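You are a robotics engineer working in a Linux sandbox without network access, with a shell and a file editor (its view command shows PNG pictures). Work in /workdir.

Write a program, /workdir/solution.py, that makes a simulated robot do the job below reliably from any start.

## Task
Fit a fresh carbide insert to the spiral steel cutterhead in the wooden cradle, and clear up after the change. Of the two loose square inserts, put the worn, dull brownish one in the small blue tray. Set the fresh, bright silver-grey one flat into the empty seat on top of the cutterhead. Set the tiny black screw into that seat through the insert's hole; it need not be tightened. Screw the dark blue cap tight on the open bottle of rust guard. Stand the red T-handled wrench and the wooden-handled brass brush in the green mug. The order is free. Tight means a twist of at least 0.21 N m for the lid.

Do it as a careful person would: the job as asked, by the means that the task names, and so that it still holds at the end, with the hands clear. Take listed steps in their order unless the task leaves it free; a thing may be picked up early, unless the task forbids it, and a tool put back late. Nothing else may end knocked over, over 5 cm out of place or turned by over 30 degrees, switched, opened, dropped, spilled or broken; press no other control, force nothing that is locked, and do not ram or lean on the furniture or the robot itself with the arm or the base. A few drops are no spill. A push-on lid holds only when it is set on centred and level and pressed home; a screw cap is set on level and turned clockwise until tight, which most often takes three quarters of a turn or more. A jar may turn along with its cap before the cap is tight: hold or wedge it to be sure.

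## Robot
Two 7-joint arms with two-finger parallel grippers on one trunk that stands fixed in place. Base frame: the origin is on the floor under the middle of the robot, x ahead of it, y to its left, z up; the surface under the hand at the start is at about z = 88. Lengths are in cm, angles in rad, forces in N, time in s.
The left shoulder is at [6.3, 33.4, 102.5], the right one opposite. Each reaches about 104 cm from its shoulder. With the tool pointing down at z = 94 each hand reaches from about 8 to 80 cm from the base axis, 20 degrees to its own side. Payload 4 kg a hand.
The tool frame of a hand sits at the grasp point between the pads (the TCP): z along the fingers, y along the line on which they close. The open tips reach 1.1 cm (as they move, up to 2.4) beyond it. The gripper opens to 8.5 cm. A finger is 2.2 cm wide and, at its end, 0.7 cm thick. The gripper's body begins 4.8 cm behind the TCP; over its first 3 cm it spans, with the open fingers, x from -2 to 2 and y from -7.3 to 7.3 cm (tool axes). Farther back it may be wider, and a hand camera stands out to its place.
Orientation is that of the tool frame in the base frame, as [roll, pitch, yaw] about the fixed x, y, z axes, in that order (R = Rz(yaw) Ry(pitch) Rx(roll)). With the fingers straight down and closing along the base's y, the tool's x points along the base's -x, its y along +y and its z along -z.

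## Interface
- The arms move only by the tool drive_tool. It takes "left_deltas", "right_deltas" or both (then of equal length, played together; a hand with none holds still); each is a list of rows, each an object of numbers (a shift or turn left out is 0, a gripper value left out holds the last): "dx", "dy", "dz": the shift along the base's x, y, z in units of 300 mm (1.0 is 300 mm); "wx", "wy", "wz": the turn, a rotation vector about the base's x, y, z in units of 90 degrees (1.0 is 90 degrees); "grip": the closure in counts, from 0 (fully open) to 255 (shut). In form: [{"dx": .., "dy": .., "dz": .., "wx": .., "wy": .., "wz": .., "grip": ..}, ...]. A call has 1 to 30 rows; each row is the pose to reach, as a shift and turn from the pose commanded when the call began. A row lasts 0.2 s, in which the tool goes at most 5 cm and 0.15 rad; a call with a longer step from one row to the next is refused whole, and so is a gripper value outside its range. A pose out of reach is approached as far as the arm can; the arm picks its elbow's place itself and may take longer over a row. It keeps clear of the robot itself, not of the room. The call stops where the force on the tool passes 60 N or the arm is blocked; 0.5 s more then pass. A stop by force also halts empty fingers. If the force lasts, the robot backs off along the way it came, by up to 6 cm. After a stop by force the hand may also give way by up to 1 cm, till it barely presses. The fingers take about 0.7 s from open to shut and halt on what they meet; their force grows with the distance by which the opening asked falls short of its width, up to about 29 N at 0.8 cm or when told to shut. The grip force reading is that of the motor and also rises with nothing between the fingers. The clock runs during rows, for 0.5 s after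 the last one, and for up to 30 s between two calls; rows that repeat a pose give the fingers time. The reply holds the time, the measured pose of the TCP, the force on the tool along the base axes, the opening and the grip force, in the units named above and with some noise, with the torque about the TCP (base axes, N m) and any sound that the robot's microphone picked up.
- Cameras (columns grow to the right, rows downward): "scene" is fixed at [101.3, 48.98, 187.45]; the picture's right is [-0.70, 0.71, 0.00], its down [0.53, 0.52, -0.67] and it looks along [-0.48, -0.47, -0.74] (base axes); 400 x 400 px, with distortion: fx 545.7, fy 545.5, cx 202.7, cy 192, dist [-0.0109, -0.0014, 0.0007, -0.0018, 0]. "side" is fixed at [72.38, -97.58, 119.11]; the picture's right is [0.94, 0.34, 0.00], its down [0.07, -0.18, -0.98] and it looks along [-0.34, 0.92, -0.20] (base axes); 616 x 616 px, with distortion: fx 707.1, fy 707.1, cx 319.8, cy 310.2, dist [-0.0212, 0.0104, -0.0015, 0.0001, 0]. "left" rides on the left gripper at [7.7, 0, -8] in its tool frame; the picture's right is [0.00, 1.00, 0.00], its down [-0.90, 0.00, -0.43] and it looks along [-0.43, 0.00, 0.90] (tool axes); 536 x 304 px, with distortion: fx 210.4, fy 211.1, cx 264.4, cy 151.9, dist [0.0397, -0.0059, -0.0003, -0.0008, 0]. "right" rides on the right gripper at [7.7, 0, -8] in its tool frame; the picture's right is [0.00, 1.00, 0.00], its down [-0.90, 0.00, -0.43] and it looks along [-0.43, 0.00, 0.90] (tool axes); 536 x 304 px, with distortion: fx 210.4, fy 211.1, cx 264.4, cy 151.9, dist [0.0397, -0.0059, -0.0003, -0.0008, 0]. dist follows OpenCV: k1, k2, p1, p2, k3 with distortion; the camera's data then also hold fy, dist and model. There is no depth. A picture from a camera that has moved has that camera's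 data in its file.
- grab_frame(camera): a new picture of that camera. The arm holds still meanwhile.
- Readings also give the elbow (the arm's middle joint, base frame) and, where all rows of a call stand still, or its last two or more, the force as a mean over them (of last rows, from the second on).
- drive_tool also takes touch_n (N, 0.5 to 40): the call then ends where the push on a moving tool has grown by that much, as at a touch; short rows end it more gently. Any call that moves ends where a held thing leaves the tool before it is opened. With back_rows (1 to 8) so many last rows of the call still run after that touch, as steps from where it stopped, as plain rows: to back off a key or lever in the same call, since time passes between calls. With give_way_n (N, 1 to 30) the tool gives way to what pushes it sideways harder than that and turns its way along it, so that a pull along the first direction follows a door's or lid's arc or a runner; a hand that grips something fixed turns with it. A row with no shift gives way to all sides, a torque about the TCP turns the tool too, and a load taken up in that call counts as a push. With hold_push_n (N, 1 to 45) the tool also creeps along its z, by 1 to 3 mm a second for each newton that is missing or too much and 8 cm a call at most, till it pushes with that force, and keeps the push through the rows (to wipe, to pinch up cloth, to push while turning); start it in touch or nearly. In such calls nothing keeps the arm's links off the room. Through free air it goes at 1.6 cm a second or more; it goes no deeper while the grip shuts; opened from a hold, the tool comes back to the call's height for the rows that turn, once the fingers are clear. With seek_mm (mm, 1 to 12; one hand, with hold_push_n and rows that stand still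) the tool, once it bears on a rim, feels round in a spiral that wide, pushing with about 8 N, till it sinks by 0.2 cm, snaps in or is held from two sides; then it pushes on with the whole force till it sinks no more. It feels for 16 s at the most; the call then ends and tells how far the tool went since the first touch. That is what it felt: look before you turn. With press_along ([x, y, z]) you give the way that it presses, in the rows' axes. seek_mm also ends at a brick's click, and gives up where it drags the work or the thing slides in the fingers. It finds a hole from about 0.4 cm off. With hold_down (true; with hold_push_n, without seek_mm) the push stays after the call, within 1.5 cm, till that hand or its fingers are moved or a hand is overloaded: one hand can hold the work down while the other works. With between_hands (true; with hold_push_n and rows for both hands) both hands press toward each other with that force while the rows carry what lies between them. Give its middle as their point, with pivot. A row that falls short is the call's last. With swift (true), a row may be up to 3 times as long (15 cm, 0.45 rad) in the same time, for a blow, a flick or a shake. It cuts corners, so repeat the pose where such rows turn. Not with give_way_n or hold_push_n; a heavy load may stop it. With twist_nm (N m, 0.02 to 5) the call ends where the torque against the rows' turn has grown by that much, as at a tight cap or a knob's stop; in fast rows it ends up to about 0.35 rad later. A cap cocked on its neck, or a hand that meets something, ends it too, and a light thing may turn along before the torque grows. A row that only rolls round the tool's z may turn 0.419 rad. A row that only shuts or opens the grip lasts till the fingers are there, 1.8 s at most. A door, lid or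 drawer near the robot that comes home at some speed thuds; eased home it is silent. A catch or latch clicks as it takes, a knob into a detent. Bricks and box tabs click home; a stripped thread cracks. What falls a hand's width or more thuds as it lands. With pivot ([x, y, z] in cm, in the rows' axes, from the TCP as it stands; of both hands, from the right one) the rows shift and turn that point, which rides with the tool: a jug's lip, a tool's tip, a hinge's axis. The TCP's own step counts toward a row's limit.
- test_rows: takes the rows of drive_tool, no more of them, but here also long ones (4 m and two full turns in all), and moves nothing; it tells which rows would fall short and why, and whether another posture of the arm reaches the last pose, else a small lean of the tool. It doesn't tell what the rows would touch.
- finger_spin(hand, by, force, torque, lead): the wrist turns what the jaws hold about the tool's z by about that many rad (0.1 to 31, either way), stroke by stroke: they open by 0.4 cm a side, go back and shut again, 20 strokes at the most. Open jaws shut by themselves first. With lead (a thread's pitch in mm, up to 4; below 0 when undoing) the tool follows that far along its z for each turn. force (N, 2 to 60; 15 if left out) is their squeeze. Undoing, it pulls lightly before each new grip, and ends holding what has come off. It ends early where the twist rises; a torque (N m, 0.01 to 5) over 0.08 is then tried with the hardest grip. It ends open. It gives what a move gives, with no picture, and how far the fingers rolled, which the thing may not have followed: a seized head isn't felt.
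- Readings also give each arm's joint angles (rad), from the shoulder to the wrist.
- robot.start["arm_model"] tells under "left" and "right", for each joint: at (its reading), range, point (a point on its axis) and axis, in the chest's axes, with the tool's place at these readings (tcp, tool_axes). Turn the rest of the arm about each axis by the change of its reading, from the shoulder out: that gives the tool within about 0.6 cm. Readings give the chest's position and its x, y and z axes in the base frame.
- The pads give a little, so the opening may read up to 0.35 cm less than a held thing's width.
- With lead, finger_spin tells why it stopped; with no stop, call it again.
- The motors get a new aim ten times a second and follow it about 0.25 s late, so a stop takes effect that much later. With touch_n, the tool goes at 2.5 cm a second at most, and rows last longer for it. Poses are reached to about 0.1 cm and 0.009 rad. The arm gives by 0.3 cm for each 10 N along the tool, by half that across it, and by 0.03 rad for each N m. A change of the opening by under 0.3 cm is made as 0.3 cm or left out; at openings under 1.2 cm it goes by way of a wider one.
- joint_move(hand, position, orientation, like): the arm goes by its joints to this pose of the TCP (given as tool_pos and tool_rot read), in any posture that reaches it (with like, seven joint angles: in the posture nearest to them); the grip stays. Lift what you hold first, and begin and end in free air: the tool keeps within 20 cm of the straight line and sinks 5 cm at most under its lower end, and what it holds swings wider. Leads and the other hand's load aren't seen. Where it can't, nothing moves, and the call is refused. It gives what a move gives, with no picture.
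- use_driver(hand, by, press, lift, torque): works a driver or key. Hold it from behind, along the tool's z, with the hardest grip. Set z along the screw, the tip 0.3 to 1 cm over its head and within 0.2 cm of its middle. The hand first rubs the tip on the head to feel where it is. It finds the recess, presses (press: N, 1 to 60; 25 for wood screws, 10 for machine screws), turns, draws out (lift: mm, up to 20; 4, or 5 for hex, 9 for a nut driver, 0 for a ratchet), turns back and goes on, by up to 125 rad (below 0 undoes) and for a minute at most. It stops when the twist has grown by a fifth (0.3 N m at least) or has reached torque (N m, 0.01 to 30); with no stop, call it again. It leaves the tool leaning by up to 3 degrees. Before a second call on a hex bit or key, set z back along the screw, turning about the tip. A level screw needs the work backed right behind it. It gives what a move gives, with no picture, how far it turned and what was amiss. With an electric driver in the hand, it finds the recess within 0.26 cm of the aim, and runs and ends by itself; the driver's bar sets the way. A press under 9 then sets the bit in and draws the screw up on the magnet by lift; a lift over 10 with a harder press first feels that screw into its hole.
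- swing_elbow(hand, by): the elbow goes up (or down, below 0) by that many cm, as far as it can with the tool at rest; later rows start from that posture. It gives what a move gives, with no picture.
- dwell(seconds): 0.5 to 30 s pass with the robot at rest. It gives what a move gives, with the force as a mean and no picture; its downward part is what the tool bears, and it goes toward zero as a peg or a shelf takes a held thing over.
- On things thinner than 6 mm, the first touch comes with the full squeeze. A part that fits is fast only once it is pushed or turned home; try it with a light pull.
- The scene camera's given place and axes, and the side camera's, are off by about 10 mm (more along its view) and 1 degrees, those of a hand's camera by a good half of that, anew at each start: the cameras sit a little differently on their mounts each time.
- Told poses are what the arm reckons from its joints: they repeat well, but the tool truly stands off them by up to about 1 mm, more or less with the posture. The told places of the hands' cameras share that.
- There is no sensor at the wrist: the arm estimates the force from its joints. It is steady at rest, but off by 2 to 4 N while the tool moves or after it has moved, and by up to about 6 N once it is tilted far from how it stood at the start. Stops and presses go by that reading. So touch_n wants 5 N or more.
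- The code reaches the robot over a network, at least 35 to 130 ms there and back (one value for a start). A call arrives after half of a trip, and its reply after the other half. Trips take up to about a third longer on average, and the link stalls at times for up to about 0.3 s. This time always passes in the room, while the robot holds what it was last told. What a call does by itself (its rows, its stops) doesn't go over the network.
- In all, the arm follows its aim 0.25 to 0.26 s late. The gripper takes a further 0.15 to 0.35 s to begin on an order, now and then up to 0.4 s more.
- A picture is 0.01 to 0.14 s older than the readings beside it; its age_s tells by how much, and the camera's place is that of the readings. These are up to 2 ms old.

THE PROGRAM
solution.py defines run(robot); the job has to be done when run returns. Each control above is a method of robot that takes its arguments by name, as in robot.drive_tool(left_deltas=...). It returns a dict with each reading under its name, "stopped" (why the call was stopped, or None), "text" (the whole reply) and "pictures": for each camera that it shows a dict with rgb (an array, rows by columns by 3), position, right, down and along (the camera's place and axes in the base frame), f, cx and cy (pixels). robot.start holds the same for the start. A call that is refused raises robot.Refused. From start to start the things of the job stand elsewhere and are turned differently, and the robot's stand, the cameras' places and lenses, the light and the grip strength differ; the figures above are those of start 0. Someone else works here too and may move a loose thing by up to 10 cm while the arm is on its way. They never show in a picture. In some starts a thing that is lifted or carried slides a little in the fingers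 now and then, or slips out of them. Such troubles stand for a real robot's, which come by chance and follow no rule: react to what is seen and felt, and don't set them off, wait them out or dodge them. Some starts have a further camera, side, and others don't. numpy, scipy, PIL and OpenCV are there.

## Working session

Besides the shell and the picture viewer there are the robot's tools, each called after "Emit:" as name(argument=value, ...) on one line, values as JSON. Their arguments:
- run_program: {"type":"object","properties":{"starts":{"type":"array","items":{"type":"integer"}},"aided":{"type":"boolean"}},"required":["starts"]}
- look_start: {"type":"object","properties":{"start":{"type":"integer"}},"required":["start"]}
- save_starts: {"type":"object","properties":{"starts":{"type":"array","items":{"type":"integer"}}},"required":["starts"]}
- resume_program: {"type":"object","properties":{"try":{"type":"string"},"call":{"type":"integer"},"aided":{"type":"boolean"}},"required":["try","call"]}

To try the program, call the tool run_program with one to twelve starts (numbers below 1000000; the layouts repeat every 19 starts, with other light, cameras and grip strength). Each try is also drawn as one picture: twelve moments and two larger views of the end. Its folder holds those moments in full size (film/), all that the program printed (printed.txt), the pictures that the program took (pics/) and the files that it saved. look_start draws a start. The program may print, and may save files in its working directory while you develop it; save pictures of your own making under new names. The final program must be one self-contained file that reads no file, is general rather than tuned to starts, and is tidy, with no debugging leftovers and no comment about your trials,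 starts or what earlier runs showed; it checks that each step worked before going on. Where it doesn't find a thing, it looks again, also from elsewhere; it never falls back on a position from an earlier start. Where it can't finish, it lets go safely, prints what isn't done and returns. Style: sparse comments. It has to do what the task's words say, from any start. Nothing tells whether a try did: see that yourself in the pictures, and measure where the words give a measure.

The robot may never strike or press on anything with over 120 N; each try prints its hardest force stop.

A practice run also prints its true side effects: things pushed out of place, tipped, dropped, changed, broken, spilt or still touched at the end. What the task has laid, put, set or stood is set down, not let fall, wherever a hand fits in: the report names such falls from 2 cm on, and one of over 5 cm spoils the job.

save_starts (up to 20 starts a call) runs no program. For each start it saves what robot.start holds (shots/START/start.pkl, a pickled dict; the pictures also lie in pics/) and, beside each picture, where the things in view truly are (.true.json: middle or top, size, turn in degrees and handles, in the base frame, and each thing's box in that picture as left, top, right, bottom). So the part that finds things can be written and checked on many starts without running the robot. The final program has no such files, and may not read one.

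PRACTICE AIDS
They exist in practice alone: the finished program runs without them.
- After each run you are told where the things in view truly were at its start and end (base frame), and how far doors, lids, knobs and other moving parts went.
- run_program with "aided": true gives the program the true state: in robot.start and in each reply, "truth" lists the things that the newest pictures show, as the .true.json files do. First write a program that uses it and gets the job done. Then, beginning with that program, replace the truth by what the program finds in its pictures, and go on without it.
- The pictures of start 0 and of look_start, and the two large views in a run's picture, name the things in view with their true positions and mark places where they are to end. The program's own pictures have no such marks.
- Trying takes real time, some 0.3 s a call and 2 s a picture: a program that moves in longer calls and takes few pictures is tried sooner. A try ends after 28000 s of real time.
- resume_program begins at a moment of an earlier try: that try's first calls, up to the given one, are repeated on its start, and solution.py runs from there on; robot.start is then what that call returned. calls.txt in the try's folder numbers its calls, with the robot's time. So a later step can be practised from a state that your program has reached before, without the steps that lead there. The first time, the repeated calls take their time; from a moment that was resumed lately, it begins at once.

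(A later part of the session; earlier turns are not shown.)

View /workdir/view/sc_a.png

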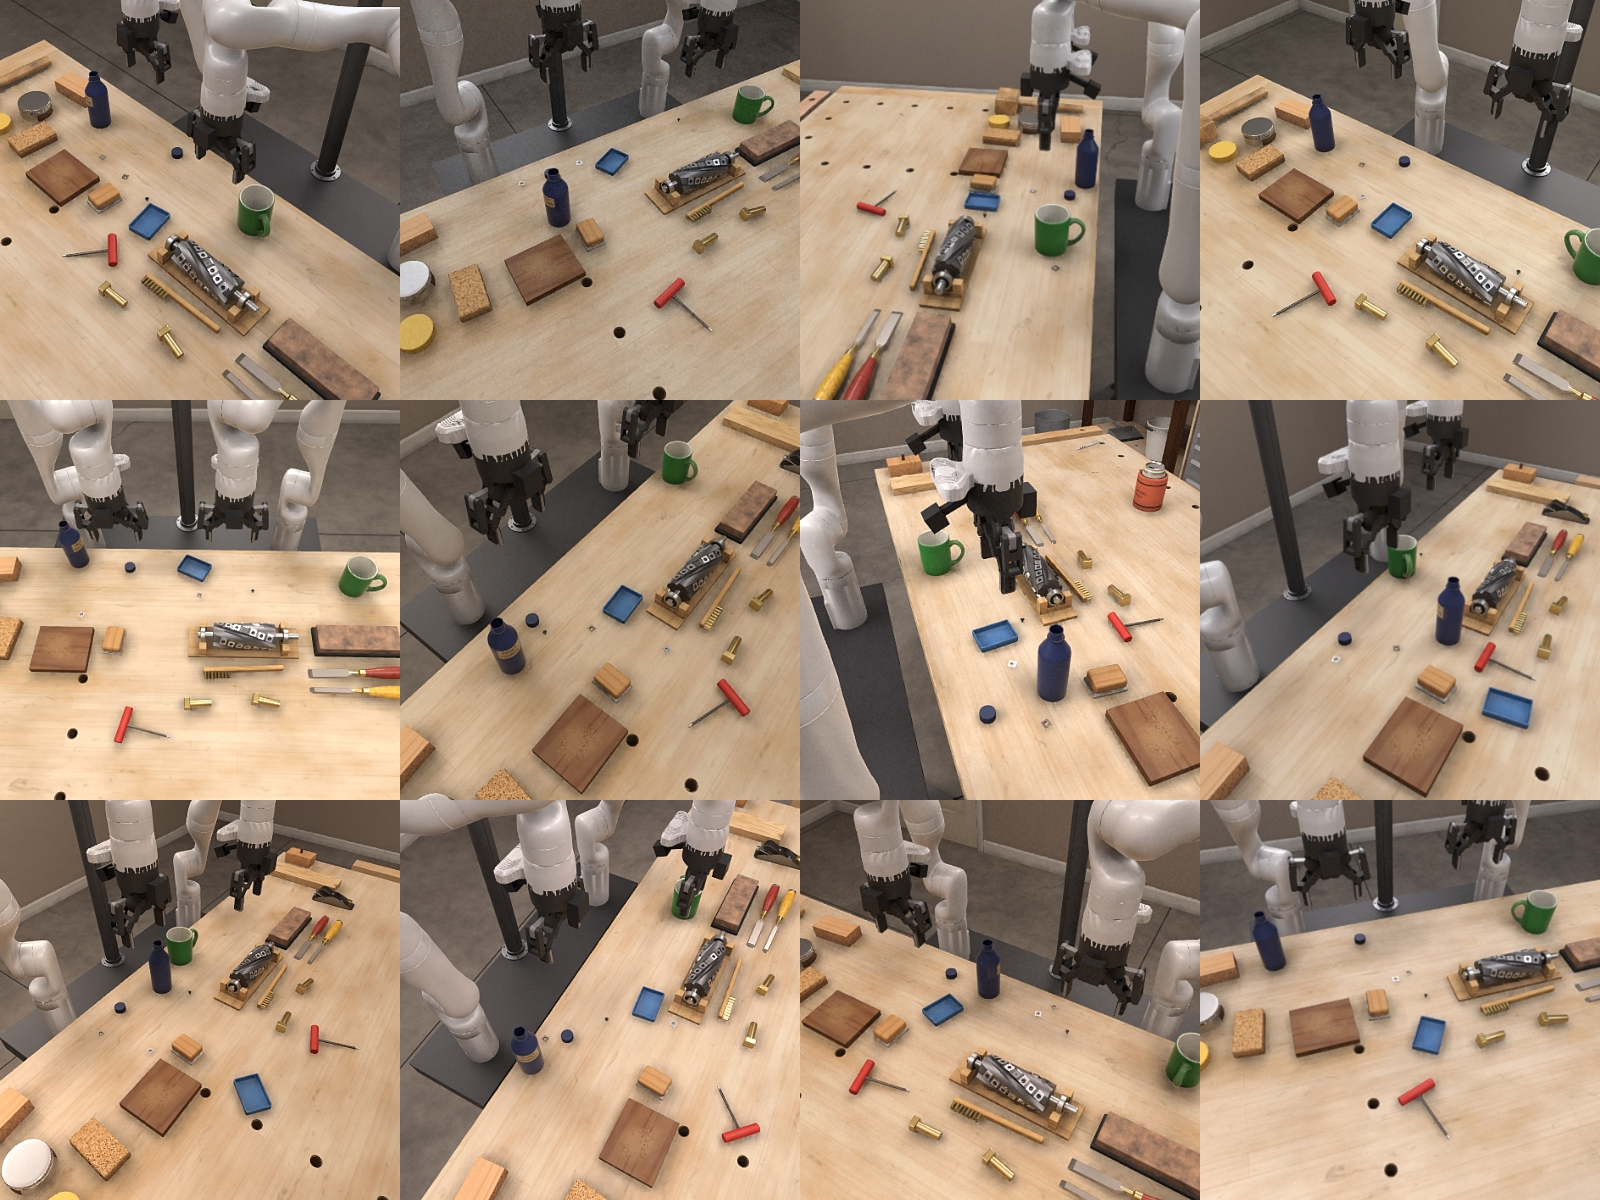

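View /workdir/view/sc_b.png

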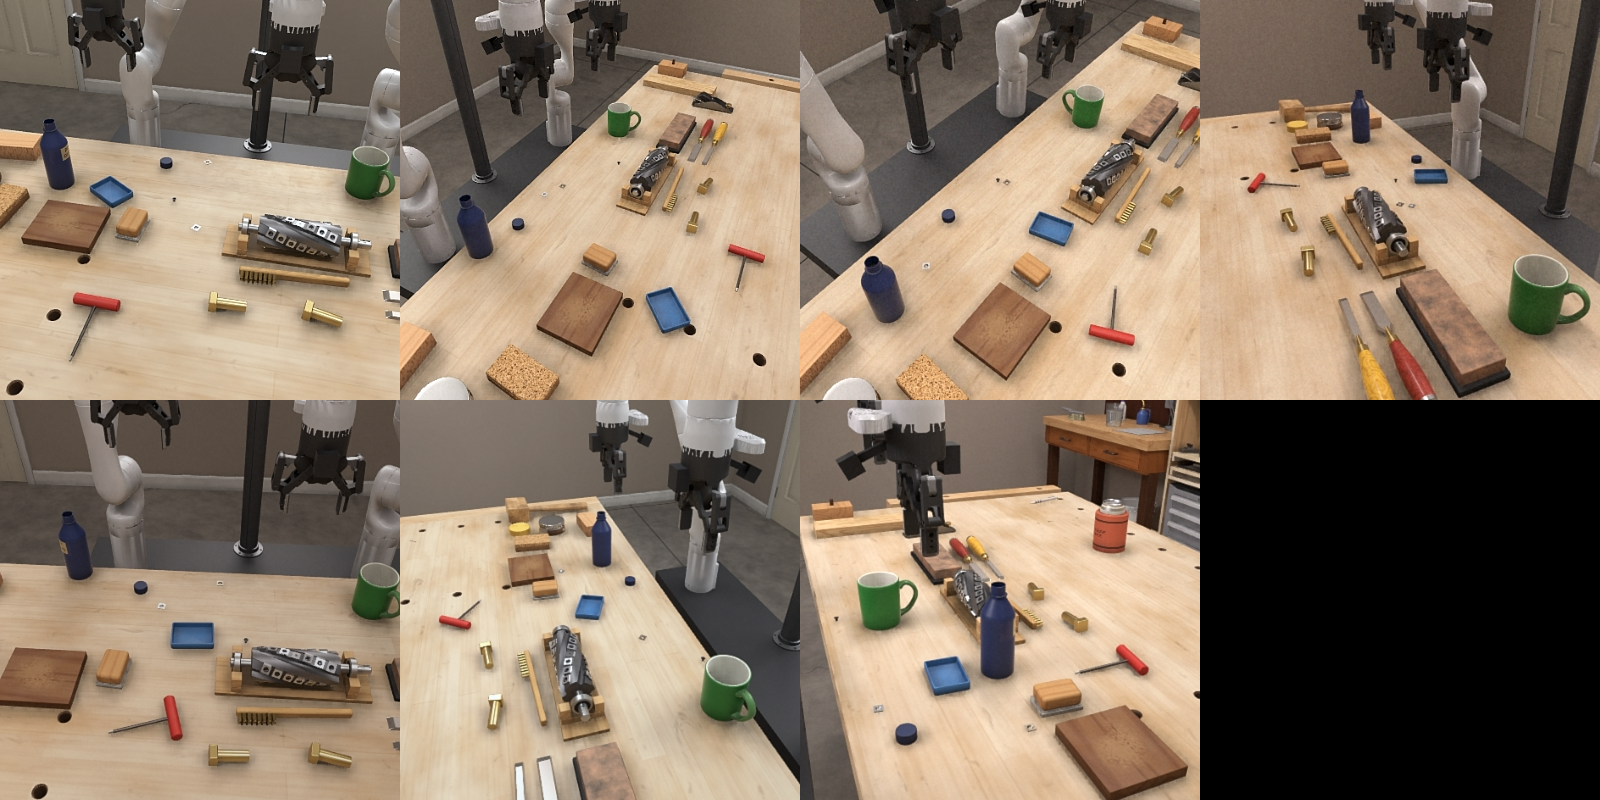

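```bash
cd /workdir; cat > tools/truth.py <<'E'
import json,pickle,glob
def truth(s):
    th={}
    for f in glob.glob(f'/workdir/shots/{s}/pics/*.true.json'):
        for t in json.load(open(f))['things']:
            k=t['name']+('_top' if 'top' in t else '')
            th[k]=t
    return th
def start(s): return pickle.load(open(f'/workdir/shots/{s}/start.pkl','rb'))
E
cd tools; python3 -c "
from truth import *
names=['cutterhead cradle','brass brush','carbide insert','worn carbide insert','insert screw','insert tray','lid','mug_top','rust guard bottle','star wrench']
print(names)
for s in range(19):
    t=truth(s);d=start(s)
    o=[]
    for n in names:
        if n in t:
            c=t[n].get('centre',t[n].get('top'));o.append('%4.0f,%3.0f,%4.0f'%(c[0],c[1],t[n]['yaw']))
        else:o.append('      -      ')
    print('%2d'%s,'|'.join(o),'side' in d['pictures'])
al=set()
for s in range(19): al|=set(truth(s))
print(al)
for s in range(19):
    d=start(s);print(s,d['left_tool_pos'],d['right_tool_pos'],[ (c,p['rgb'].shape[:2],p['f']) for c,p in d['pictures'].items()],d['pictures']['scene']['position'], d['pictures'].get('side',{}).get('position'))
"
```

```text
['cutterhead cradle', 'brass brush', 'carbide insert', 'worn carbide insert', 'insert screw', 'insert tray', 'lid', 'mug_top', 'rust guard bottle', 'star wrench']
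 0   53,  7, -90|  61,  7, -87|  44,-38,  96|  45,-29,  27|  46,-19, 156|  50,-13,-170|  30,-25, -90|  34,  4,  60|  36,-49,  50|  66,-16,-129 True
 1   53, 12, -90|  61, 12, -87|  30,-11,  68|  29,-28, 154|  29, 25,-129|  34, -3, 115|  30,-20, -90|  38, 44,  47|  45,-25, -12|  80,-13, -78 True
 2   53, 22, -90|  61, 22, -87|  40,-12,  64|  31, 20, 140|  50,  2,  20|  52, -3, 179|  30,-10, -90|  33, 12,-179|  26,-18, -30|  78, -0, 164 True
 3   53,  7, -90|  61,  7, -87|  46,-26,  54|  37,-34,-165|  44, 15,  19|  48,-15,  -1|  30,-25, -90|  34, 27, -98|  37,-47, -96|  76,-17,-111 True
 4   48, 17, -90|  56, 17, -87|  40,-26, -25|  34,  5,  66|  32, 20, 158|  25,  4,-116|  25,-15, -90|  30, 48,  65|  22,-30, 144|  70, -6, -12 True
 5   53,  2, -90|  61,  2, -87|  58,-17, 152|  42,-23,  82|  34,-30,  27|  44,-14, -86|  30,-30, -90|  28, 32, -11|  34,-40,  55|  73,-23, 159 True
 6   53, 12, -90|  61, 12, -87|  38,-10,  54|  39,-25, -77|  45,  1,-106|  38, -2,-176|  30,-20, -90|  31, 28, -21|  43,-19, 169|  69, -9, -93 True
 7   53, 12, -90|  61, 12, -87|  32,-26, 105|  41,-16,  37|  27, 20, -58|  67,-19,-171|  30,-20, -90|  27, 10, -43|  49, -7, -75|  64, -9, -90 True
 8   48,  7, -90|  56,  7, -87|  41,-31, 167|  27,-34,  68|  37, -9,  65|  67,-27, -40|  25,-25, -90|  25,  2,  80|  29,-12,-124|  78, -3, -69 True
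 9   53,  7, -90|  61,  7, -87|  51,-10,  -1|  25,-28,  76|  36,-16, -99|  44, -8,  96|  30,-25, -90|  39, 27, 123|  26,-35,  32|  71,-24,  44 True
10   48, 12, -90|  56, 12, -87|  26,  6,  17|  22,  8,  54|  28, 15, 175|  37,-14, -20|  25,-20, -90|  25, 41,  -8|  25, -8,-158|  60,-13,  13 True
11   48, 17, -90|  56, 17, -87|  41,-10, 176|  40, -6, -79|  48, -4,   1|  60, -7, 148|  25,-15, -90|  32, 34,-110|  27,-38,-112|  77,-12, -73 True
12   53, 12, -90|  61, 12, -87|  50, -8,  64|  27,-10,  45|  43,-15, 164|  43,-29,-123|  30,-20, -90|  30, 26,  41|  42,-42, 177|  78,-21, -91 True
13   53,  7, -90|  61,  7, -87|  29,-12,  82|  32, -6,  89|  41, 11, -79|  71,-31, -45|  30,-25, -90|  33, 28,  17|  27,-35,-160|  83,-14, 180 True
14   53,  7, -90|  61,  7, -87|  35,-38,  43|  34, -8, 175|  32, -9,-147|  50,-14,-169|  30,-25, -90|  37, 26,-172|  36,-49, -80|  71,-24,  22 True
15   53, 12, -90|  61, 12, -87|  42,  4,  45|  44,  2,  38|  40,-10, 128|  31, -8, 159|  30,-20, -90|  39, 44, 127|  39,-43, -51|  69,-19,  65 True
16   53,  7, -90|  61,  7, -87|  35,-20,  84|  27, -7,-178|  44, -1,-109|  44,-12,  94|  30,-25, -90|  32, 25,  33|  25,-40,   8|  64,-19,-163 True
17   58, 12, -90|  66, 12, -87|  52,-32,-131|  40,  3, 137|  30, 14,-162|  49,-11,  66|  35,-20, -90|  32, 26,  99|  40,-33, -13|  79,-18, 146 True
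18   53, 12, -90|  61, 12, -87|  28,-12,  82|  47,-25, -91|  25, 20,  74|  40, -8,  86|  30,-20, -90|  34, 16,  -3|  48, -9,  70|  66,-15,  85 True
{'brass brush', 'helical cutterhead', 'lid', 'cutterhead cradle', 'mug_top', 'rust guard bottle', 'walnut panel', 'top insert seat_top', 'star wrench', 'insert tray', 'bench dog', 'worn carbide insert', 'waterstone', 'beech blank', 'polishing block', 'insert screw', 'mug', 'carbide insert', 'sanding block'}
0 [45.91, 2.56, 115.38] [35.52, -29.15, 115.35] [('scene', (400, 400), 545.7), ('right', (304, 536), 210.4), ('left', (304, 536), 210.4), ('side', (616, 616), 707.1)] [101.3   48.98 187.45] [ 72.38 -97.58 119.11]
1 [42.47, 17.68, 115.36] [34.5, -15.04, 120.31] [('scene', (400, 400), 398.6), ('right', (304, 536), 210.4), ('left', (304, 536), 210.4), ('side', (616, 616), 564.6)] [102.6  -47.1  164.85] [103.6   85.78 132.25]
2 [34.32, 15.37, 118.46] [35.37, -12.7, 115.38] [('scene', (400, 400), 545.7), ('right', (304, 536), 210.4), ('left', (304, 536), 210.4), ('side', (616, 616), 766.2)] [ 25.87 111.15 165.43] [126.85  19.38 132.47]
3 [37.12, 6.01, 119.5] [38.15, -25.66, 119.94] [('scene', (400, 400), 434.9), ('right', (304, 536), 210.4), ('left', (304, 536), 210.4), ('side', (616, 616), 721.6)] [ 99.94  27.53 165.43] [ 21.14  74.97 121.32]
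4 [35.33, 12.93, 115.38] [35.59, -12.06, 115.39] [('scene', (400, 400), 394.4), ('right', (304, 536), 210.4), ('left', (304, 536), 210.4), ('side', (616, 616), 704.2)] [ 91.73   8.24 180.09] [ 40.47  95.37 134.81]
5 [37.66, 0.37, 122.03] [34.29, -30.79, 123.29] [('scene', (400, 400), 429.3), ('right', (304, 536), 210.4), ('left', (304, 536), 210.4), ('side', (616, 616), 679.5)] [ 73.92 -60.5  170.71] [119.94 -49.21 122.3 ]
6 [36.34, 9.71, 118.07] [34.17, -15.76, 117.48] [('scene', (400, 400), 429.1), ('right', (304, 536), 210.4), ('left', (304, 536), 210.4), ('side', (616, 616), 736.2)] [ 20.24 -64.38 155.09] [119.64 -22.39 123.9 ]
7 [35.06, 13.58, 115.38] [40.85, -21.25, 115.39] [('scene', (400, 400), 392.4), ('right', (304, 536), 210.4), ('left', (304, 536), 210.4), ('side', (616, 616), 767.8)] [ 72.3  -67.53 150.89] [ 58.81  76.51 134.29]
8 [45.75, 4.26, 115.41] [38.5, -25.14, 119.63] [('scene', (400, 400), 354.6), ('right', (304, 536), 210.4), ('left', (304, 536), 210.4), ('side', (616, 616), 568.1)] [ 80.61 -67.43 161.06] [ 79.33  69.4  125.18]
9 [45.7, 5.0, 115.4] [30.3, -22.29, 122.15] [('scene', (400, 400), 411.1), ('right', (304, 536), 210.4), ('left', (304, 536), 210.4), ('side', (616, 616), 606.5)] [ 60.73 -60.46 177.43] [126.79  21.32 127.  ]
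10 [40.36, 21.94, 115.44] [42.59, -17.35, 115.41] [('scene', (400, 400), 442.6), ('right', (304, 536), 210.4), ('left', (304, 536), 210.4), ('side', (616, 616), 832.5)] [ 92.08  35.08 171.2 ] [152.38  10.06 145.05]
11 [36.23, 10.14, 115.36] [40.42, -21.91, 115.4] [('scene', (400, 400), 410.9), ('right', (304, 536), 210.4), ('left', (304, 536), 210.4), ('side', (616, 616), 612.6)] [106.5  -27.57 165.19] [ 35.42  83.99 134.55]
12 [45.57, 6.11, 115.46] [35.0, -29.8, 115.37] [('scene', (400, 400), 463.7), ('right', (304, 536), 210.4), ('left', (304, 536), 210.4), ('side', (616, 616), 832.5)] [120.36   4.35 153.54] [  3.28 110.76 125.41]
13 [36.42, 9.53, 119.7] [33.17, -17.67, 119.78] [('scene', (400, 400), 358.2), ('right', (304, 536), 210.4), ('left', (304, 536), 210.4), ('side', (616, 616), 832.5)] [ 77.3  -74.08 154.79] [107.72 148.14 132.32]
14 [37.26, 5.32, 115.51] [28.92, -24.05, 124.26] [('scene', (400, 400), 428.7), ('right', (304, 536), 210.4), ('left', (304, 536), 210.4), ('side', (616, 616), 832.5)] [ 77.36 -67.77 164.13] [159.13  -6.28 141.73]
15 [36.87, 7.68, 115.38] [37.9, -26.06, 115.4] [('scene', (400, 400), 423.8), ('right', (304, 536), 210.4), ('left', (304, 536), 210.4), ('side', (616, 616), 693.3)] [ 76.42  82.22 136.19] [  8.13  83.61 135.79]
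16 [36.66, 8.4, 115.43] [30.49, -22.08, 123.49] [('scene', (400, 400), 464.9), ('right', (304, 536), 210.4), ('left', (304, 536), 210.4), ('side', (616, 616), 588.4)] [103.69  -5.68 156.4 ] [ 89.45  50.42 139.  ]
17 [34.99, 13.86, 118.7] [38.76, -24.76, 115.42] [('scene', (400, 400), 408.1), ('right', (304, 536), 210.4), ('left', (304, 536), 210.4), ('side', (616, 616), 720.1)] [ 67.15  72.2  149.66] [110.5  -65.21 124.26]
18 [34.74, 14.28, 121.83] [35.05, -13.65, 115.41] [('scene', (400, 400), 524.4), ('right', (304, 536), 210.4), ('left', (304, 536), 210.4), ('side', (616, 616), 832.5)] [ 17.86 -78.94 138.96] [130.74 121.41 152.83]
```

```bash
cd /workdir; cat > tools/base.py <<'E'
import numpy as np, cv2, pickle, time
from scipy.spatial.transform import Rotation as Rot
def Rz(a): return Rot.from_euler('z',a).as_matrix()
def Ry(a): return Rot.from_euler('y',a).as_matrix()
def Rx(a): return Rot.from_euler('x',a).as_matrix()
DOWN=np.diag([-1.,1,-1])
class B:
    def __init__(s,robot):
        s.r=robot; s.last=robot.start; s.n=0
    def pose(s,h):
        return np.array(s.last[h+'_tool_pos'],float), Rot.from_euler('xyz',s.last[h+'_tool_rot']).as_matrix()
    def move(s,h,p=None,R=None,grip=None,step=4.5,hold=0,**kw):
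        p0,R0=s.pose(h)
        p=p0 if p is None else np.array(p,float); R=R0 if R is None else R
        w=Rot.from_matrix(R@R0.T).as_rotvec(); d=p-p0
        n=max(1,int(np.ceil(max(np.linalg.norm(d)/step,np.linalg.norm(w)/0.14))))
        if n>30:
            s.move(h,p0+d/2,Rot.from_rotvec(w/2).as_matrix()@R0,grip,step,**kw); return s.move(h,p,R,grip,step,hold,**kw)
        rows=[]
        for i in list(range(1,n+1))+[n]*hold:
            f=i/n
            row=dict(zip(['dx','dy','dz','wx','wy','wz'],map(float,np.r_[d*f/30,w*f/(np.pi/2)])))
            if grip is not None: row['grip']=grip
            rows.append(row)
        t=time.time()
        s.last=s.r.drive_tool(**{h+'_deltas':rows},**kw)
        print('move',h,np.round(p,2),'->',s.last[h+'_tool_pos'],s.last[h+'_tool_rot'],'F',s.last[h+'_ft_force'],'op',s.last[h+'_opening'],s.last[h+'_finger_force'],'t',s.last['time_s'],s.last['stopped'],list(s.last.get('pictures',{})))
        return s.last
    def grip(s,h,g):
        s.last=s.r.drive_tool(**{h+'_deltas':[{'grip':g}]})
        print('grip',h,g,s.last[h+'_opening'],s.last[h+'_finger_force'],s.last[h+'_tool_pos'],s.last[h+'_ft_force'],s.last['time_s'],s.last['stopped'])
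    def snap(s,c,name):
        r=s.r.grab_frame(camera=c)
        pickle.dump({k:v for k,v in r.items()},open(f'{name}.pkl','wb'))
        cv2.imwrite(f'{name}.png',r['pictures'][c]['rgb'][:,:,::-1])
        return r
E
cat tools/base.py > solution.py; cat >> solution.py <<'E'
def run(robot):
    b=B(robot)
    print(robot.start.keys()); print(robot.start.get('truth'))
    print([m for m in dir(robot) if not m.startswith('_')])
    b.move('left',[45,30,118],DOWN)
    print(b.last['text'])
    h='right'
    b.move(h,[46.1,-19.1,100],DOWN)
    r=b.snap(h,'a_screw100'); print(r.keys(), r['text'])
    b.move(h,[46.1,-19.1,94],DOWN,grip=170)
    b.snap(h,'a_screw94')
    b.move(h,[46.1,-19.1,91.5],DOWN)
    b.snap(h,'a_screw91')
    b.move(h,[46.1,-19.1,96],DOWN)
    b.move(h,[44.7,-28.6,96],DOWN)
    b.move(h,[44.7,-28.6,91.5],DOWN)
    b.snap(h,'a_worn91')
    b.move(h,[44.2,-38.1,91.5],DOWN)
    b.snap(h,'a_fresh91')
    b.move(h,[44.2,-28.1,96],DOWN)
    b.move(h,[30,-25,94],DOWN)
    b.snap(h,'a_cap')
    b.move(h,[30,-25,112],DOWN)
    b.move(h,[35.7,-49,112],DOWN)
    b.move(h,[35.7,-49,108],DOWN)
    b.snap(h,'a_bottle')
    b.move(h,[35.7,-49,112],DOWN)
    b.move(h,[52.9,7,106],DOWN)
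    b.snap(h,'a_seat106')
    b.move(h,[52.9,7,99],DOWN)
    b.snap(h,'a_seat99')
    b.move(h,[56.9,7,99],DOWN)
    b.snap(h,'a_seat99b')
    b.move(h,[52.9,7,99],Rz(np.radians(72))@DOWN)
    b.snap(h,'a_seat99c')
    b.move(h,[61,7,106],DOWN,grip=0)
    b.move(h,[64,7,101],DOWN,grip=0)
    b.snap(h,'a_brush')
    b.move(h,[67,-16,97],DOWN)
    b.snap(h,'a_wrench')
    b.move(h,[67,-16,110],DOWN)
    for g in [0,50,100,150,180,200,210,220,230,240,255]:
        b.grip(h,g)
        if g in (0,100,180,200,220,255): b.snap(h,f'a_g{g}')
    b.snap('side','a_side')
E
```

```text
(no output)
```

Emit:
run_program(starts=[0], aided=true)

```text
start 0: the program ran to its end; ended at 47 s after 53 calls; force stops 0; side effects: none; picture: runs/002_start0/film.png
truly, at the start (base frame, cm): worn carbide insert middle [44.7, -28.6, 88.1], turned 27.0 degrees; insert tray middle [50.5, -13.4, 88.8], turned -170.0 degrees; carbide insert middle [44.2, -38.1, 88.1], turned 96.0 degrees; top insert seat top [52.9, 7.0, 95.2], turned -108.0 degrees; insert screw middle [46.1, -19.1, 88.4], turned 156.0 degrees; rust guard bottle middle [35.7, -49.0, 96.1], turned 50.0 degrees; star wrench middle [65.6, -16.4, 88.9], turned -129.0 degrees; mug top [33.8, 3.9, 88.7], turned 60.0 degrees; brass brush middle [61.1, 6.9, 88.9], turned -87.0 degrees; helical cutterhead middle [52.9, 8.0, 92.3], turned -90.0 degrees; mug middle [34.7, 5.5, 92.7], turned 60.0 degrees; lid middle [30.0, -25.0, 88.8], turned -90.0 degrees; cutterhead cradle middle [52.9, 7.0, 90.3], turned -90.0 degrees; polishing block middle [53.4, -26.0, 89.6], turned -5.0 degrees; walnut panel middle [55.9, -39.0, 88.9], turned -90.0 degrees; bench dog middle [68.4, 11.9, 89.1], turned -10.0 degrees
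truly, at the end (base frame, cm): worn carbide insert middle [44.7, -28.6, 88.1], turned 27.0 degrees; insert tray middle [50.4, -13.4, 88.8], turned -170.0 degrees; carbide insert middle [44.2, -38.1, 88.1], turned 96.0 degrees; top insert seat top [52.9, 7.0, 95.2], turned -108.0 degrees; insert screw middle [46.1, -19.1, 88.4], turned 156.0 degrees; rust guard bottle middle [35.7, -49.0, 96.1], turned 50.0 degrees; star wrench middle [65.6, -16.4, 88.9], turned -129.0 degrees; mug top [33.8, 3.9, 88.7], turned 60.0 degrees; brass brush middle [61.1, 6.9, 88.9], turned -87.0 degrees; bench dog middle [69.2, -4.1, 89.1], turned 5.0 degrees; polishing block middle [53.4, -26.0, 89.6], turned -5.0 degrees; walnut panel middle [55.9, -39.0, 88.9], turned -90.0 degrees; helical cutterhead middle [52.9, 8.0, 92.3], turned -90.0 degrees; cutterhead cradle middle [52.9, 7.0, 90.3], turned -90.0 degrees; bench dog middle [68.4, 11.9, 89.1], turned -10.0 degrees; waterstone middle [52.4, 36.0, 89.8], turned -90.0 degrees
4, 0.002, 3.142] F [0.8, -0.7, -0.4] op 2.79 0.1 t 13.0 None []
move right [ 30. -25.  94.] -> [30.02, -24.99, 94.03] [-3.14, 0.002, 3.14] F [-0.4, 1.1, -1.9] op 2.79 0.1 t 15.1 None []
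move right [ 30. -25. 112.] -> [30.0, -25.0, 111.93] [-3.142, 0.002, -3.141] F [-0.3, -1.0, -0.9] op 2.79 0.0 t 16.8 None []
move right [ 35.7 -49.  112. ] -> [35.65, -49.03, 112.03] [3.14, -0.007, 3.142] F [0.5, 1.0, -1.9] op 2.79 0.0 t 18.6 None []
move right [ 35.7 -49.  108. ] -> [35.77, -49.0, 108.02] [-3.142, 0.0, -3.142] F [1.3, -1.1, -0.7] op 2.79 0.0 t 19.6 None []
move right [ 35.7 -49.  112. ] -> [35.69, -48.94, 111.96] [3.14, 0.002, -3.142] F [0.9, 1.1, -1.4] op 2.79 0.1 t 20.5 None []
move right [ 52.9   7.  106. ] -> [48.9, -6.27, 107.47] [-3.14, 0.0, 3.138] F [0.9, -0.5, -0.3] op 2.79 0.1 t 24.7 None []
move right [52.9  7.  99. ] -> [48.96, -6.02, 107.14] [3.136, 0.005, 3.138] F [0.6, -0.2, 0.1] op 2.79 0.1 t 25.6 None []
move right [56.9  7.  99. ] -> [49.07, -5.96, 107.17] [3.136, 0.005, 3.138] F [0.1, -1.1, -1.5] op 2.79 0.1 t 26.6 None []
move right [52.9  7.  99. ] -> [49.21, -5.82, 107.1] [3.136, 0.005, -3.136] F [0.7, 0.1, -0.4] op 2.79 0.0 t 27.5 None []
move right [ 61.   7. 106.] -> [49.42, -5.79, 106.98] [3.126, 0.005, -3.136] F [1.4, 0.7, 0.2] op 8.53 0.0 t 28.9 None []
move right [ 64.   7. 101.] -> [49.47, -5.72, 107.0] [3.126, 0.005, -3.136] F [1.8, 1.6, -1.2] op 8.53 0.0 t 29.7 None []
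move right [ 67. -16.  97.] -> [66.99, -15.99, 96.97] [3.14, 0.004, 3.133] F [-0.1, 1.4, -0.5] op 8.53 0.1 t 31.8 None []
move right [ 67. -16. 110.] -> [67.02, -16.13, 100.3] [3.14, 0.007, 3.133] F [0.7, -0.3, -2.5] op 8.53 0.1 t 32.8 None []
grip right 0 8.53 0.1 [67.03, -16.15, 100.29] [0.8, -0.5, -2.7] 33.6 None
grip right 50 6.85 0.0 [67.03, -16.15, 100.28] [0.7, -0.4, -2.6] 35.1 None
grip right 100 5.25 0.0 [67.03, -16.15, 100.28] [0.8, -0.5, -2.6] 36.3 None
grip right 150 3.53 0.1 [67.03, -16.15, 100.28] [0.7, -0.3, -2.8] 37.6 None
grip right 180 2.52 0.1 [67.03, -16.15, 100.28] [0.8, -0.4, -2.8] 38.9 None
grip right 200 1.85 0.0 [67.03, -16.15, 100.28] [0.8, -0.3, -2.7] 40.2 None
grip right 210 1.51 0.0 [67.03, -16.15, 100.28] [0.7, -0.4, -2.6] 41.6 None
grip right 220 1.11 0.0 [67.03, -16.15, 100.28] [0.8, -0.4, -2.6] 42.9 None
grip right 230 0.88 0.1 [67.03, -16.15, 100.28] [0.8, -0.4, -2.7] 44.4 None
grip right 240 0.57 0.0 [67.03, -16.15, 100.28] [0.7, -0.5, -2.6] 46.0 None
grip right 255 0.0 23.1 [67.03, -16.15, 100.28] [0.7, -0.4, -2.5] 47.1 None
```

```bash
cd /workdir; ls -R runs/002_start0; cut -c1-600 runs/002_start0/printed.txt | head -70; cat runs/002_start0/calls.txt | cut -c1-250 | head -40
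```

```text
runs/002_start0:
a_bottle.pkl
a_bottle.png
a_brush.pkl
a_brush.png
a_cap.pkl
a_cap.png
a_fresh91.pkl
a_fresh91.png
a_g0.pkl
a_g0.png
a_g100.pkl
a_g100.png
a_g180.pkl
a_g180.png
a_g200.pkl
a_g200.png
a_g220.pkl
a_g220.png
a_g255.pkl
a_g255.png
a_screw100.pkl
a_screw100.png
a_screw91.pkl
a_screw91.png
a_screw94.pkl
a_screw94.png
a_seat106.pkl
a_seat106.png
a_seat99.pkl
a_seat99.png
a_seat99b.pkl
a_seat99b.png
a_seat99c.pkl
a_seat99c.png
a_side.pkl
a_side.png
a_worn91.pkl
a_worn91.png
a_wrench.pkl
a_wrench.png
calls.txt
film
film.png
pics
printed.txt
solution.py

runs/002_start0/film:
00_0s.png
01_6s.png
02_12s.png
03_12s.png
04_17s.png
05_25s.png
06_30s.png
07_35s.png
08_40s.png
09_40s.png
10_46s.png
11_47s.png

runs/002_start0/pics:
000_left.json
000_left.png
000_right.json
000_right.png
000_scene.json
000_scene.png
000_side.json
000_side.png
003_right.json
003_right.png
006_right.json
006_right.png
008_right.json
008_right.png
012_right.json
012_right.png
015_right.json
015_right.png
018_right.json
018_right.png
023_right.json
023_right.png
027_right.json
027_right.png
029_right.json
029_right.png
031_right.json
031_right.png
033_right.json
033_right.png
036_right.json
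036_right.png
039_right.json
039_right.png
042_right.json
042_right.png
046_right.json
046_right.png
049_right.json
049_right.png
052_right.json
052_right.png
055_right.json
055_right.png
060_right.json
060_right.png
061_side.json
061_side.png
dict_keys(['stopped', 'text', 'time_s', 'left_tool_pos', 'left_tool_rot', 'left_ft_force', 'left_ft_torque', 'left_opening', 'left_finger_force', 'left_joint angles', 'left_elbow', 'right_tool_pos', 'right_tool_rot', 'right_ft_force', 'right_ft_torque', 'right_opening', 'right_finger_force', 'right_joint angles', 'right_elbow', 'chest position', 'chest axes', 'truth', 'pictures', 'arm_model'])
[{'name': 'worn carbide insert', 'centre': [44.7, -28.6, 88.1], 'size': [1.5, 1.5, 0.2], 'yaw': 27.0, 'tilt': 0, 'foot_top_z': [88.0, 88.2]}, {'name': 'insert tray', 'centre': [50.5, -13.4, 88.8], 'size': [8.5, 6.0, 1.6], 'yaw': -170.0, 'tilt': 0, 'foot_top_z': [88.0, 89.6]}, {'name': 'carbide insert', 'centre': [44.2, -38.1, 88.1], 'size': [1.5, 1.5, 0.2], 'yaw': 96.0, 'tilt': 0, 'foot_top_z': [88.0, 88.2]}, {'name': 'top insert seat', 'top': [52.9, 7.0, 95.2], 'size': [1.7, 1.7], 'yaw': -108.0}, {'name': 'insert screw', 'centre': [46.1, -19.1, 88.4], 'size': [1.0, 1.0, 0.8], 'yaw': 156.0, 't
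['Refused', 'start']
move left [ 45.  30. 118.] -> [45.09, 29.94, 117.93] [-3.138, -0.002, -3.14] F [0.1, 0.3, 1.0] op 8.53 0.0 t 2.7 None []
time_s: 2.7
left_tool_pos: [45.09, 29.94, 117.93]
left_tool_rot: [-3.138, -0.002, -3.14]
left_ft_force: [0.1, 0.3, 1.0]
left_ft_torque: [-0.1, -0.09, -0.05]
left_opening: 8.53
left_finger_force: 0.0
left_joint angles: [0.033, 0.199, -0.052, 1.21, 0.007, 1.737, 3.056]
left_elbow: [14.3, 33.3, 143.7]
right_tool_pos: [35.54, -29.15, 115.35]
right_tool_rot: [-3.14, 0.0, 3.142]
right_ft_force: [0.7, -1.1, -1.8]
right_ft_torque: [0.08, 0.06, 0.04]
right_opening: 8.53
right_finger_force: 0.0
right_joint angles: [1.833, -0.401, 1.168, 1.576, 0.372, 1.721, 2.503]
right_elbow: [11.02, -48.1, 141.39]
left joints allow a turn about the tool's z of: [0.0, -6.283]
chest position: [0.0, -0.01, 102.48]
chest axes: [[1.0, 0.0, 0.0], [0.0, 1.0, 0.0], [0.0, 0.0, 1.0]]
move right [ 46.1 -19.1 100. ] -> [46.09, -19.05, 99.96] [-3.138, -0.005, -3.142] F [1.2, -0.5, -2.1] op 8.53 0.0 t 4.3 None []
dict_keys(['stopped', 'text', 'taken', 'truth', 'pictures']) taken
move right [ 46.1 -19.1  94. ] -> [46.11, -19.17, 94.09] [3.135, 0.005, 3.14] F [0.5, 0.0, -0.3] op 2.79 0.0 t 6.0 None []
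move right [ 46.1 -19.1  91.5] -> [46.12, -19.05, 91.77] [3.14, 0.003, 3.14] F [1.1, -1.7, 5.9] op 2.83 0.6 t 6.9 None []
move right [ 46.1 -19.1  96. ] -> [46.08, -19.18, 95.73] [-3.14, 0.0, -3.136] F [-0.8, -0.8, -2.1] op 2.79 0.0 t 7.8 None []
move right [ 44.7 -28.6  96. ] -> [44.62, -28.55, 96.01] [-3.14, 0.0, -3.141] F [0.2, 0.3, -1.5] op 2.79 0.1 t 9.0 None []
move right [ 44.7 -28.6  91.5] -> [44.79, -28.58, 91.46] [-3.138, -0.004, 3.14] F [-0.3, -0.5, -1.4] op 2.79 0.2 t 10.0 None []
move right [ 44.2 -38.1  91.5] -> [44.22, -38.12, 91.5] [3.138, 0.0, 3.142] F [-0.5, 0.1, -1.4] op 2.79 0.1 t 11.5 None []
move right [ 44.2 -28.1  96. ] -> [44.21, -28.05, 96.04] [3.14, 0.002, 3.142] F [0.8, -0.7, -0.4] op 2.79 0.1 t 13.0 None []
move right [ 30. -25.  94.] -> [30.02, -24.99, 94.03] [-3.14, 0.002, 3.14] F [-0.4, 1.1, -1.9] op 2.79 0.1 t 15.1 None []
move right [ 30. -25. 112.] -> [30.0, -25.0, 111.93] [-3.142, 0.002, -3.141] F [-0.3, -1.0, -0.9] op 2.79 0.0 t 16.8 None []
move right [ 35.7 -49.  112. ] -> [35.65, -49.03, 112.03] [3.14, -0.007, 3.142] F [0.5, 1.0, -1.9] op 2.79 0.0 t 18.6 None []
move right [ 35.7 -49.  108. ] -> [35.77, -49.0, 108.02] [-3.142, 0.0, -3.142] F [1.3, -1.1, -0.7] op 2.79 0.0 t 19.6 None []
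move right [ 35.7 -49.  112. ] -> [35.69, -48.94, 111.96] [3.14, 0.002, -3.142] F [0.9, 1.1, -1.4] op 2.79 0.1 t 20.5 None []
move right [ 52.9   7.  106. ] -> [48.9, -6.27, 107.47] [-3.14, 0.0, 3.138] F [0.9, -0.5, -0.3] op 2.79 0.1 t 24.7 None []
move right [52.9  7.  99. ] -> [48.96, -6.02, 107.14] [3.136, 0.005, 3.138] F [0.6, -0.2, 0.1] op 2.79 0.1 t 25.6 None []
move right [56.9  7.  99. ] -> [49.07, -5.96, 107.17] [3.136, 0.005, 3.138] F [0.1, -1.1, -1.5] op 2.79 0.1 t 26.6 None []
move right [52.9  7.  99. ] -> [49.21, -5.82, 107.1] [3.136, 0.005, -3.136] F [0.7, 0.1, -0.4] op 2.79 0.0 t 27.5 None []
move right [ 61.   7. 106.] -> [49.42, -5.79, 106.98] [3.126, 0.005, -3.136] F [1.4, 0.7, 0.2] op 8.53 0.0 t 28.9 None []
move right [ 64.   7. 101.] -> [49.47, -5.72, 107.0] [3.126, 0.005, -3.136] F [1.8, 1.6, -1.2] op 8.53 0.0 t 29.7 None []
move right [ 67. -16.  97.] -> [66.99, -15.99, 96.97] [3.14, 0.004, 3.133] F [-0.1, 1.4, -0.5] op 8.53 0.1 t 31.8 None []
move right [ 67. -16. 110.] -> [67.02, -16.13, 100.3] [3.14, 0.007, 3.133] F [0.7, -0.3, -2.5] op 8.53 0.1 t 32.8 None []
grip right 0 8.53 0.1 [67.03, -16.15, 100.29] [0.8, -0.5, -2.7] 33.6 None
grip right 50 6.85 0.0 [67.03, -16.15, 100.28] [0.7, -0.4, -2.6] 35.1 None
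grip right 100 5.25 0.0 [67.03, -16.15, 100.28] [0.8, -0.5, -2.6] 36.3 None
grip right 150 3.53 0.1 [67.03, -16.15, 100.28] [0.7, -0.3, -2.8] 37.6 None
grip right 180 2.52 0.1 [67.03, -16.15, 100.28] [0.8, -0.4, -2.8] 38.9 None
grip right 200 1.85 0.0 [67.03, -16.15, 100.28] [0.8, -0.3, -2.7] 40.2 None
grip right 210 1.51 0.0 [67.03, -16.15, 100.28] [0.7, -0.4, -2.6] 41.6 None
grip right 220 1.11 0.0 [67.03, -16.15, 100.28] [0.8, -0.4, -2.6] 42.9 None
grip right 230 0.88 0.1 [67.03, -16.15, 100.28] [0.8, -0.4, -2.7] 44.4 None
grip right 240 0.57 0.0 [67.03, -16.15, 100.28] [0.7, -0.5, -2.6] 46.0 None
grip right 255 0.0 23.1 [67.03, -16.15, 100.28] [0.7, -0.4, -2.5] 47.1 None
1 2.7 s drive_tool
2 4.3 s drive_tool
3 4.4 s grab_frame
4 6.0 s drive_tool
5 6.1 s grab_frame
6 6.9 s drive_tool
7 7.0 s grab_frame
8 7.8 s drive_tool
9 9.0 s drive_tool
10 10.0 s drive_tool
11 10.1 s grab_frame
12 11.5 s drive_tool
13 11.6 s grab_frame
14 13.0 s drive_tool
15 15.1 s drive_tool
16 15.2 s grab_frame
17 16.8 s drive_tool
18 18.6 s drive_tool
19 19.6 s drive_tool
20 19.7 s grab_frame
21 20.5 s drive_tool
22 24.7 s drive_tool
23 24.8 s grab_frame
24 25.6 s drive_tool
25 25.7 s grab_frame
26 26.6 s drive_tool
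27 26.7 s grab_frame
28 27.5 s drive_tool
29 27.6 s grab_frame
30 28.9 s drive_tool
31 29.7 s drive_tool
32 29.9 s grab_frame
33 31.8 s drive_tool
34 31.9 s grab_frame
35 32.8 s drive_tool
36 33.6 s drive_tool
37 33.7 s grab_frame
38 35.1 s drive_tool
39 36.3 s drive_tool
40 36.4 s grab_frame
```

View /workdir/runs/002_start0/film.png

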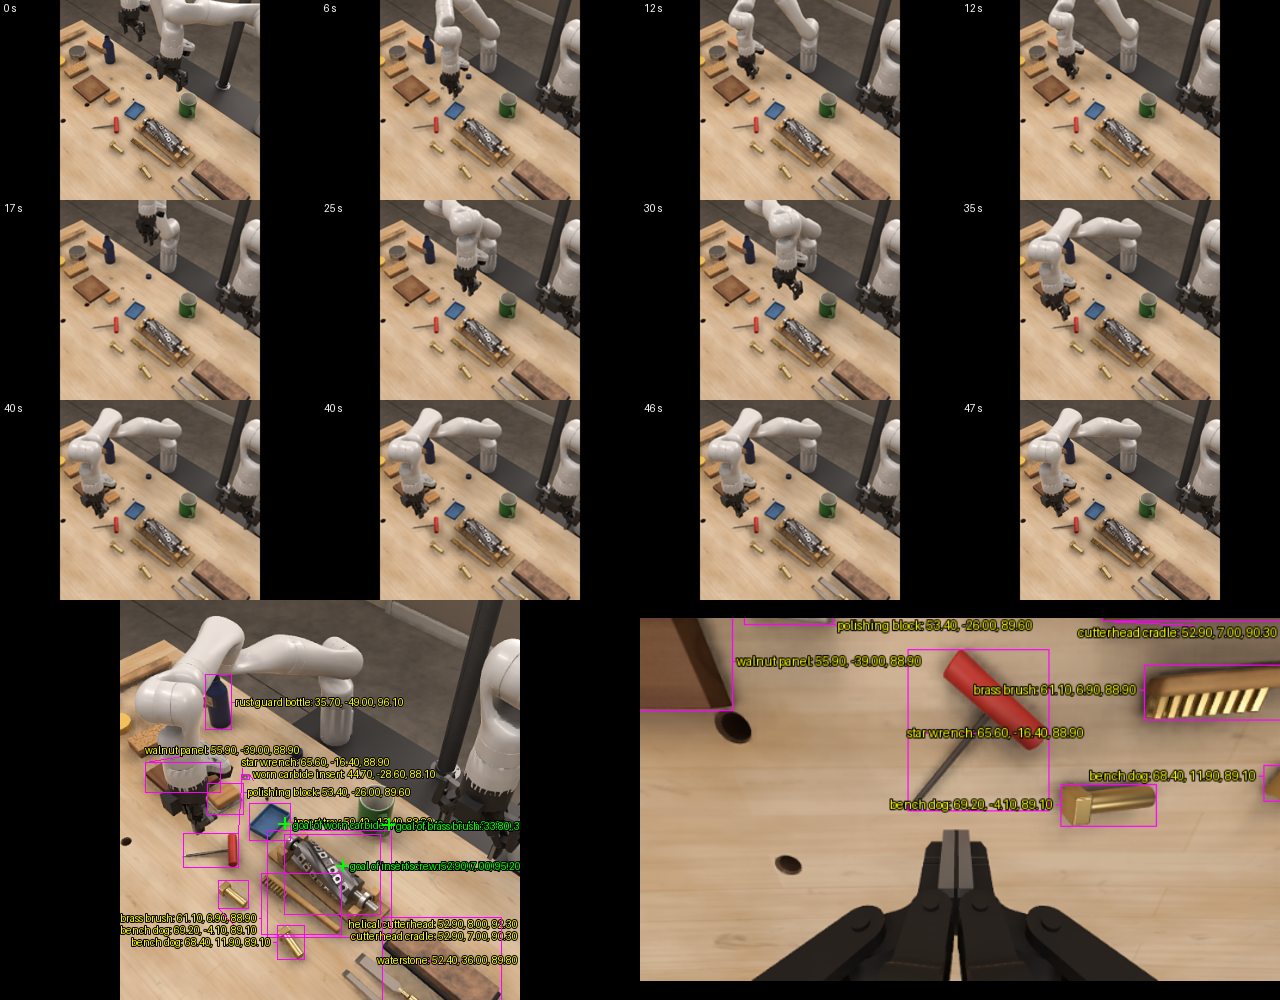

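```bash
cd /workdir; cat > tools/mont.py <<'E'
import sys,cv2,numpy as np
# usage: mont.py out cols scale [crop x0,y0,x1,y1] files...
a=sys.argv[1:]
out,cols,sc=a[0],int(a[1]),float(a[2]);a=a[3:]
crop=None
if ',' in a[0]: crop=list(map(int,a[0].split(',')));a=a[1:]
ims=[]
for f in a:
    i=cv2.imread(f)
    if crop: i=i[crop[1]:crop[3],crop[0]:crop[2]]
    i=cv2.resize(i,None,fx=sc,fy=sc,interpolation=cv2.INTER_CUBIC if sc>1 else cv2.INTER_AREA)
    cv2.putText(i,'/'.join(f.split('/')[1:])[-40:],(2,12),0,0.42,(255,255,0),1)
    ims.append(i)
H=max(i.shape[0] for i in ims);W=max(i.shape[1] for i in ims)
ims=[cv2.copyMakeBorder(i,0,H-i.shape[0],0,W-i.shape[1],0) for i in ims]
while len(ims)%cols: ims.append(np.zeros_like(ims[0]))
cv2.imwrite(out,np.vstack([np.hstack(ims[i:i+cols]) for i in range(0,len(ims),cols)]))
E
R=runs/002_start0; python3 tools/mont.py view/a.png 2 1.5 $R/a_screw100.png $R/a_screw94.png $R/a_screw91.png $R/a_worn91.png $R/a_fresh91.png $R/a_cap.png $R/a_bottle.png $R/a_wrench.png; python3 tools/mont.py view/b.png 3 5 215,130,315,260 $R/a_screw94.png $R/a_screw91.png $R/a_worn91.png $R/a_fresh91.png $R/a_g220.png $R/a_g255.png
```

```text
(no output)
```

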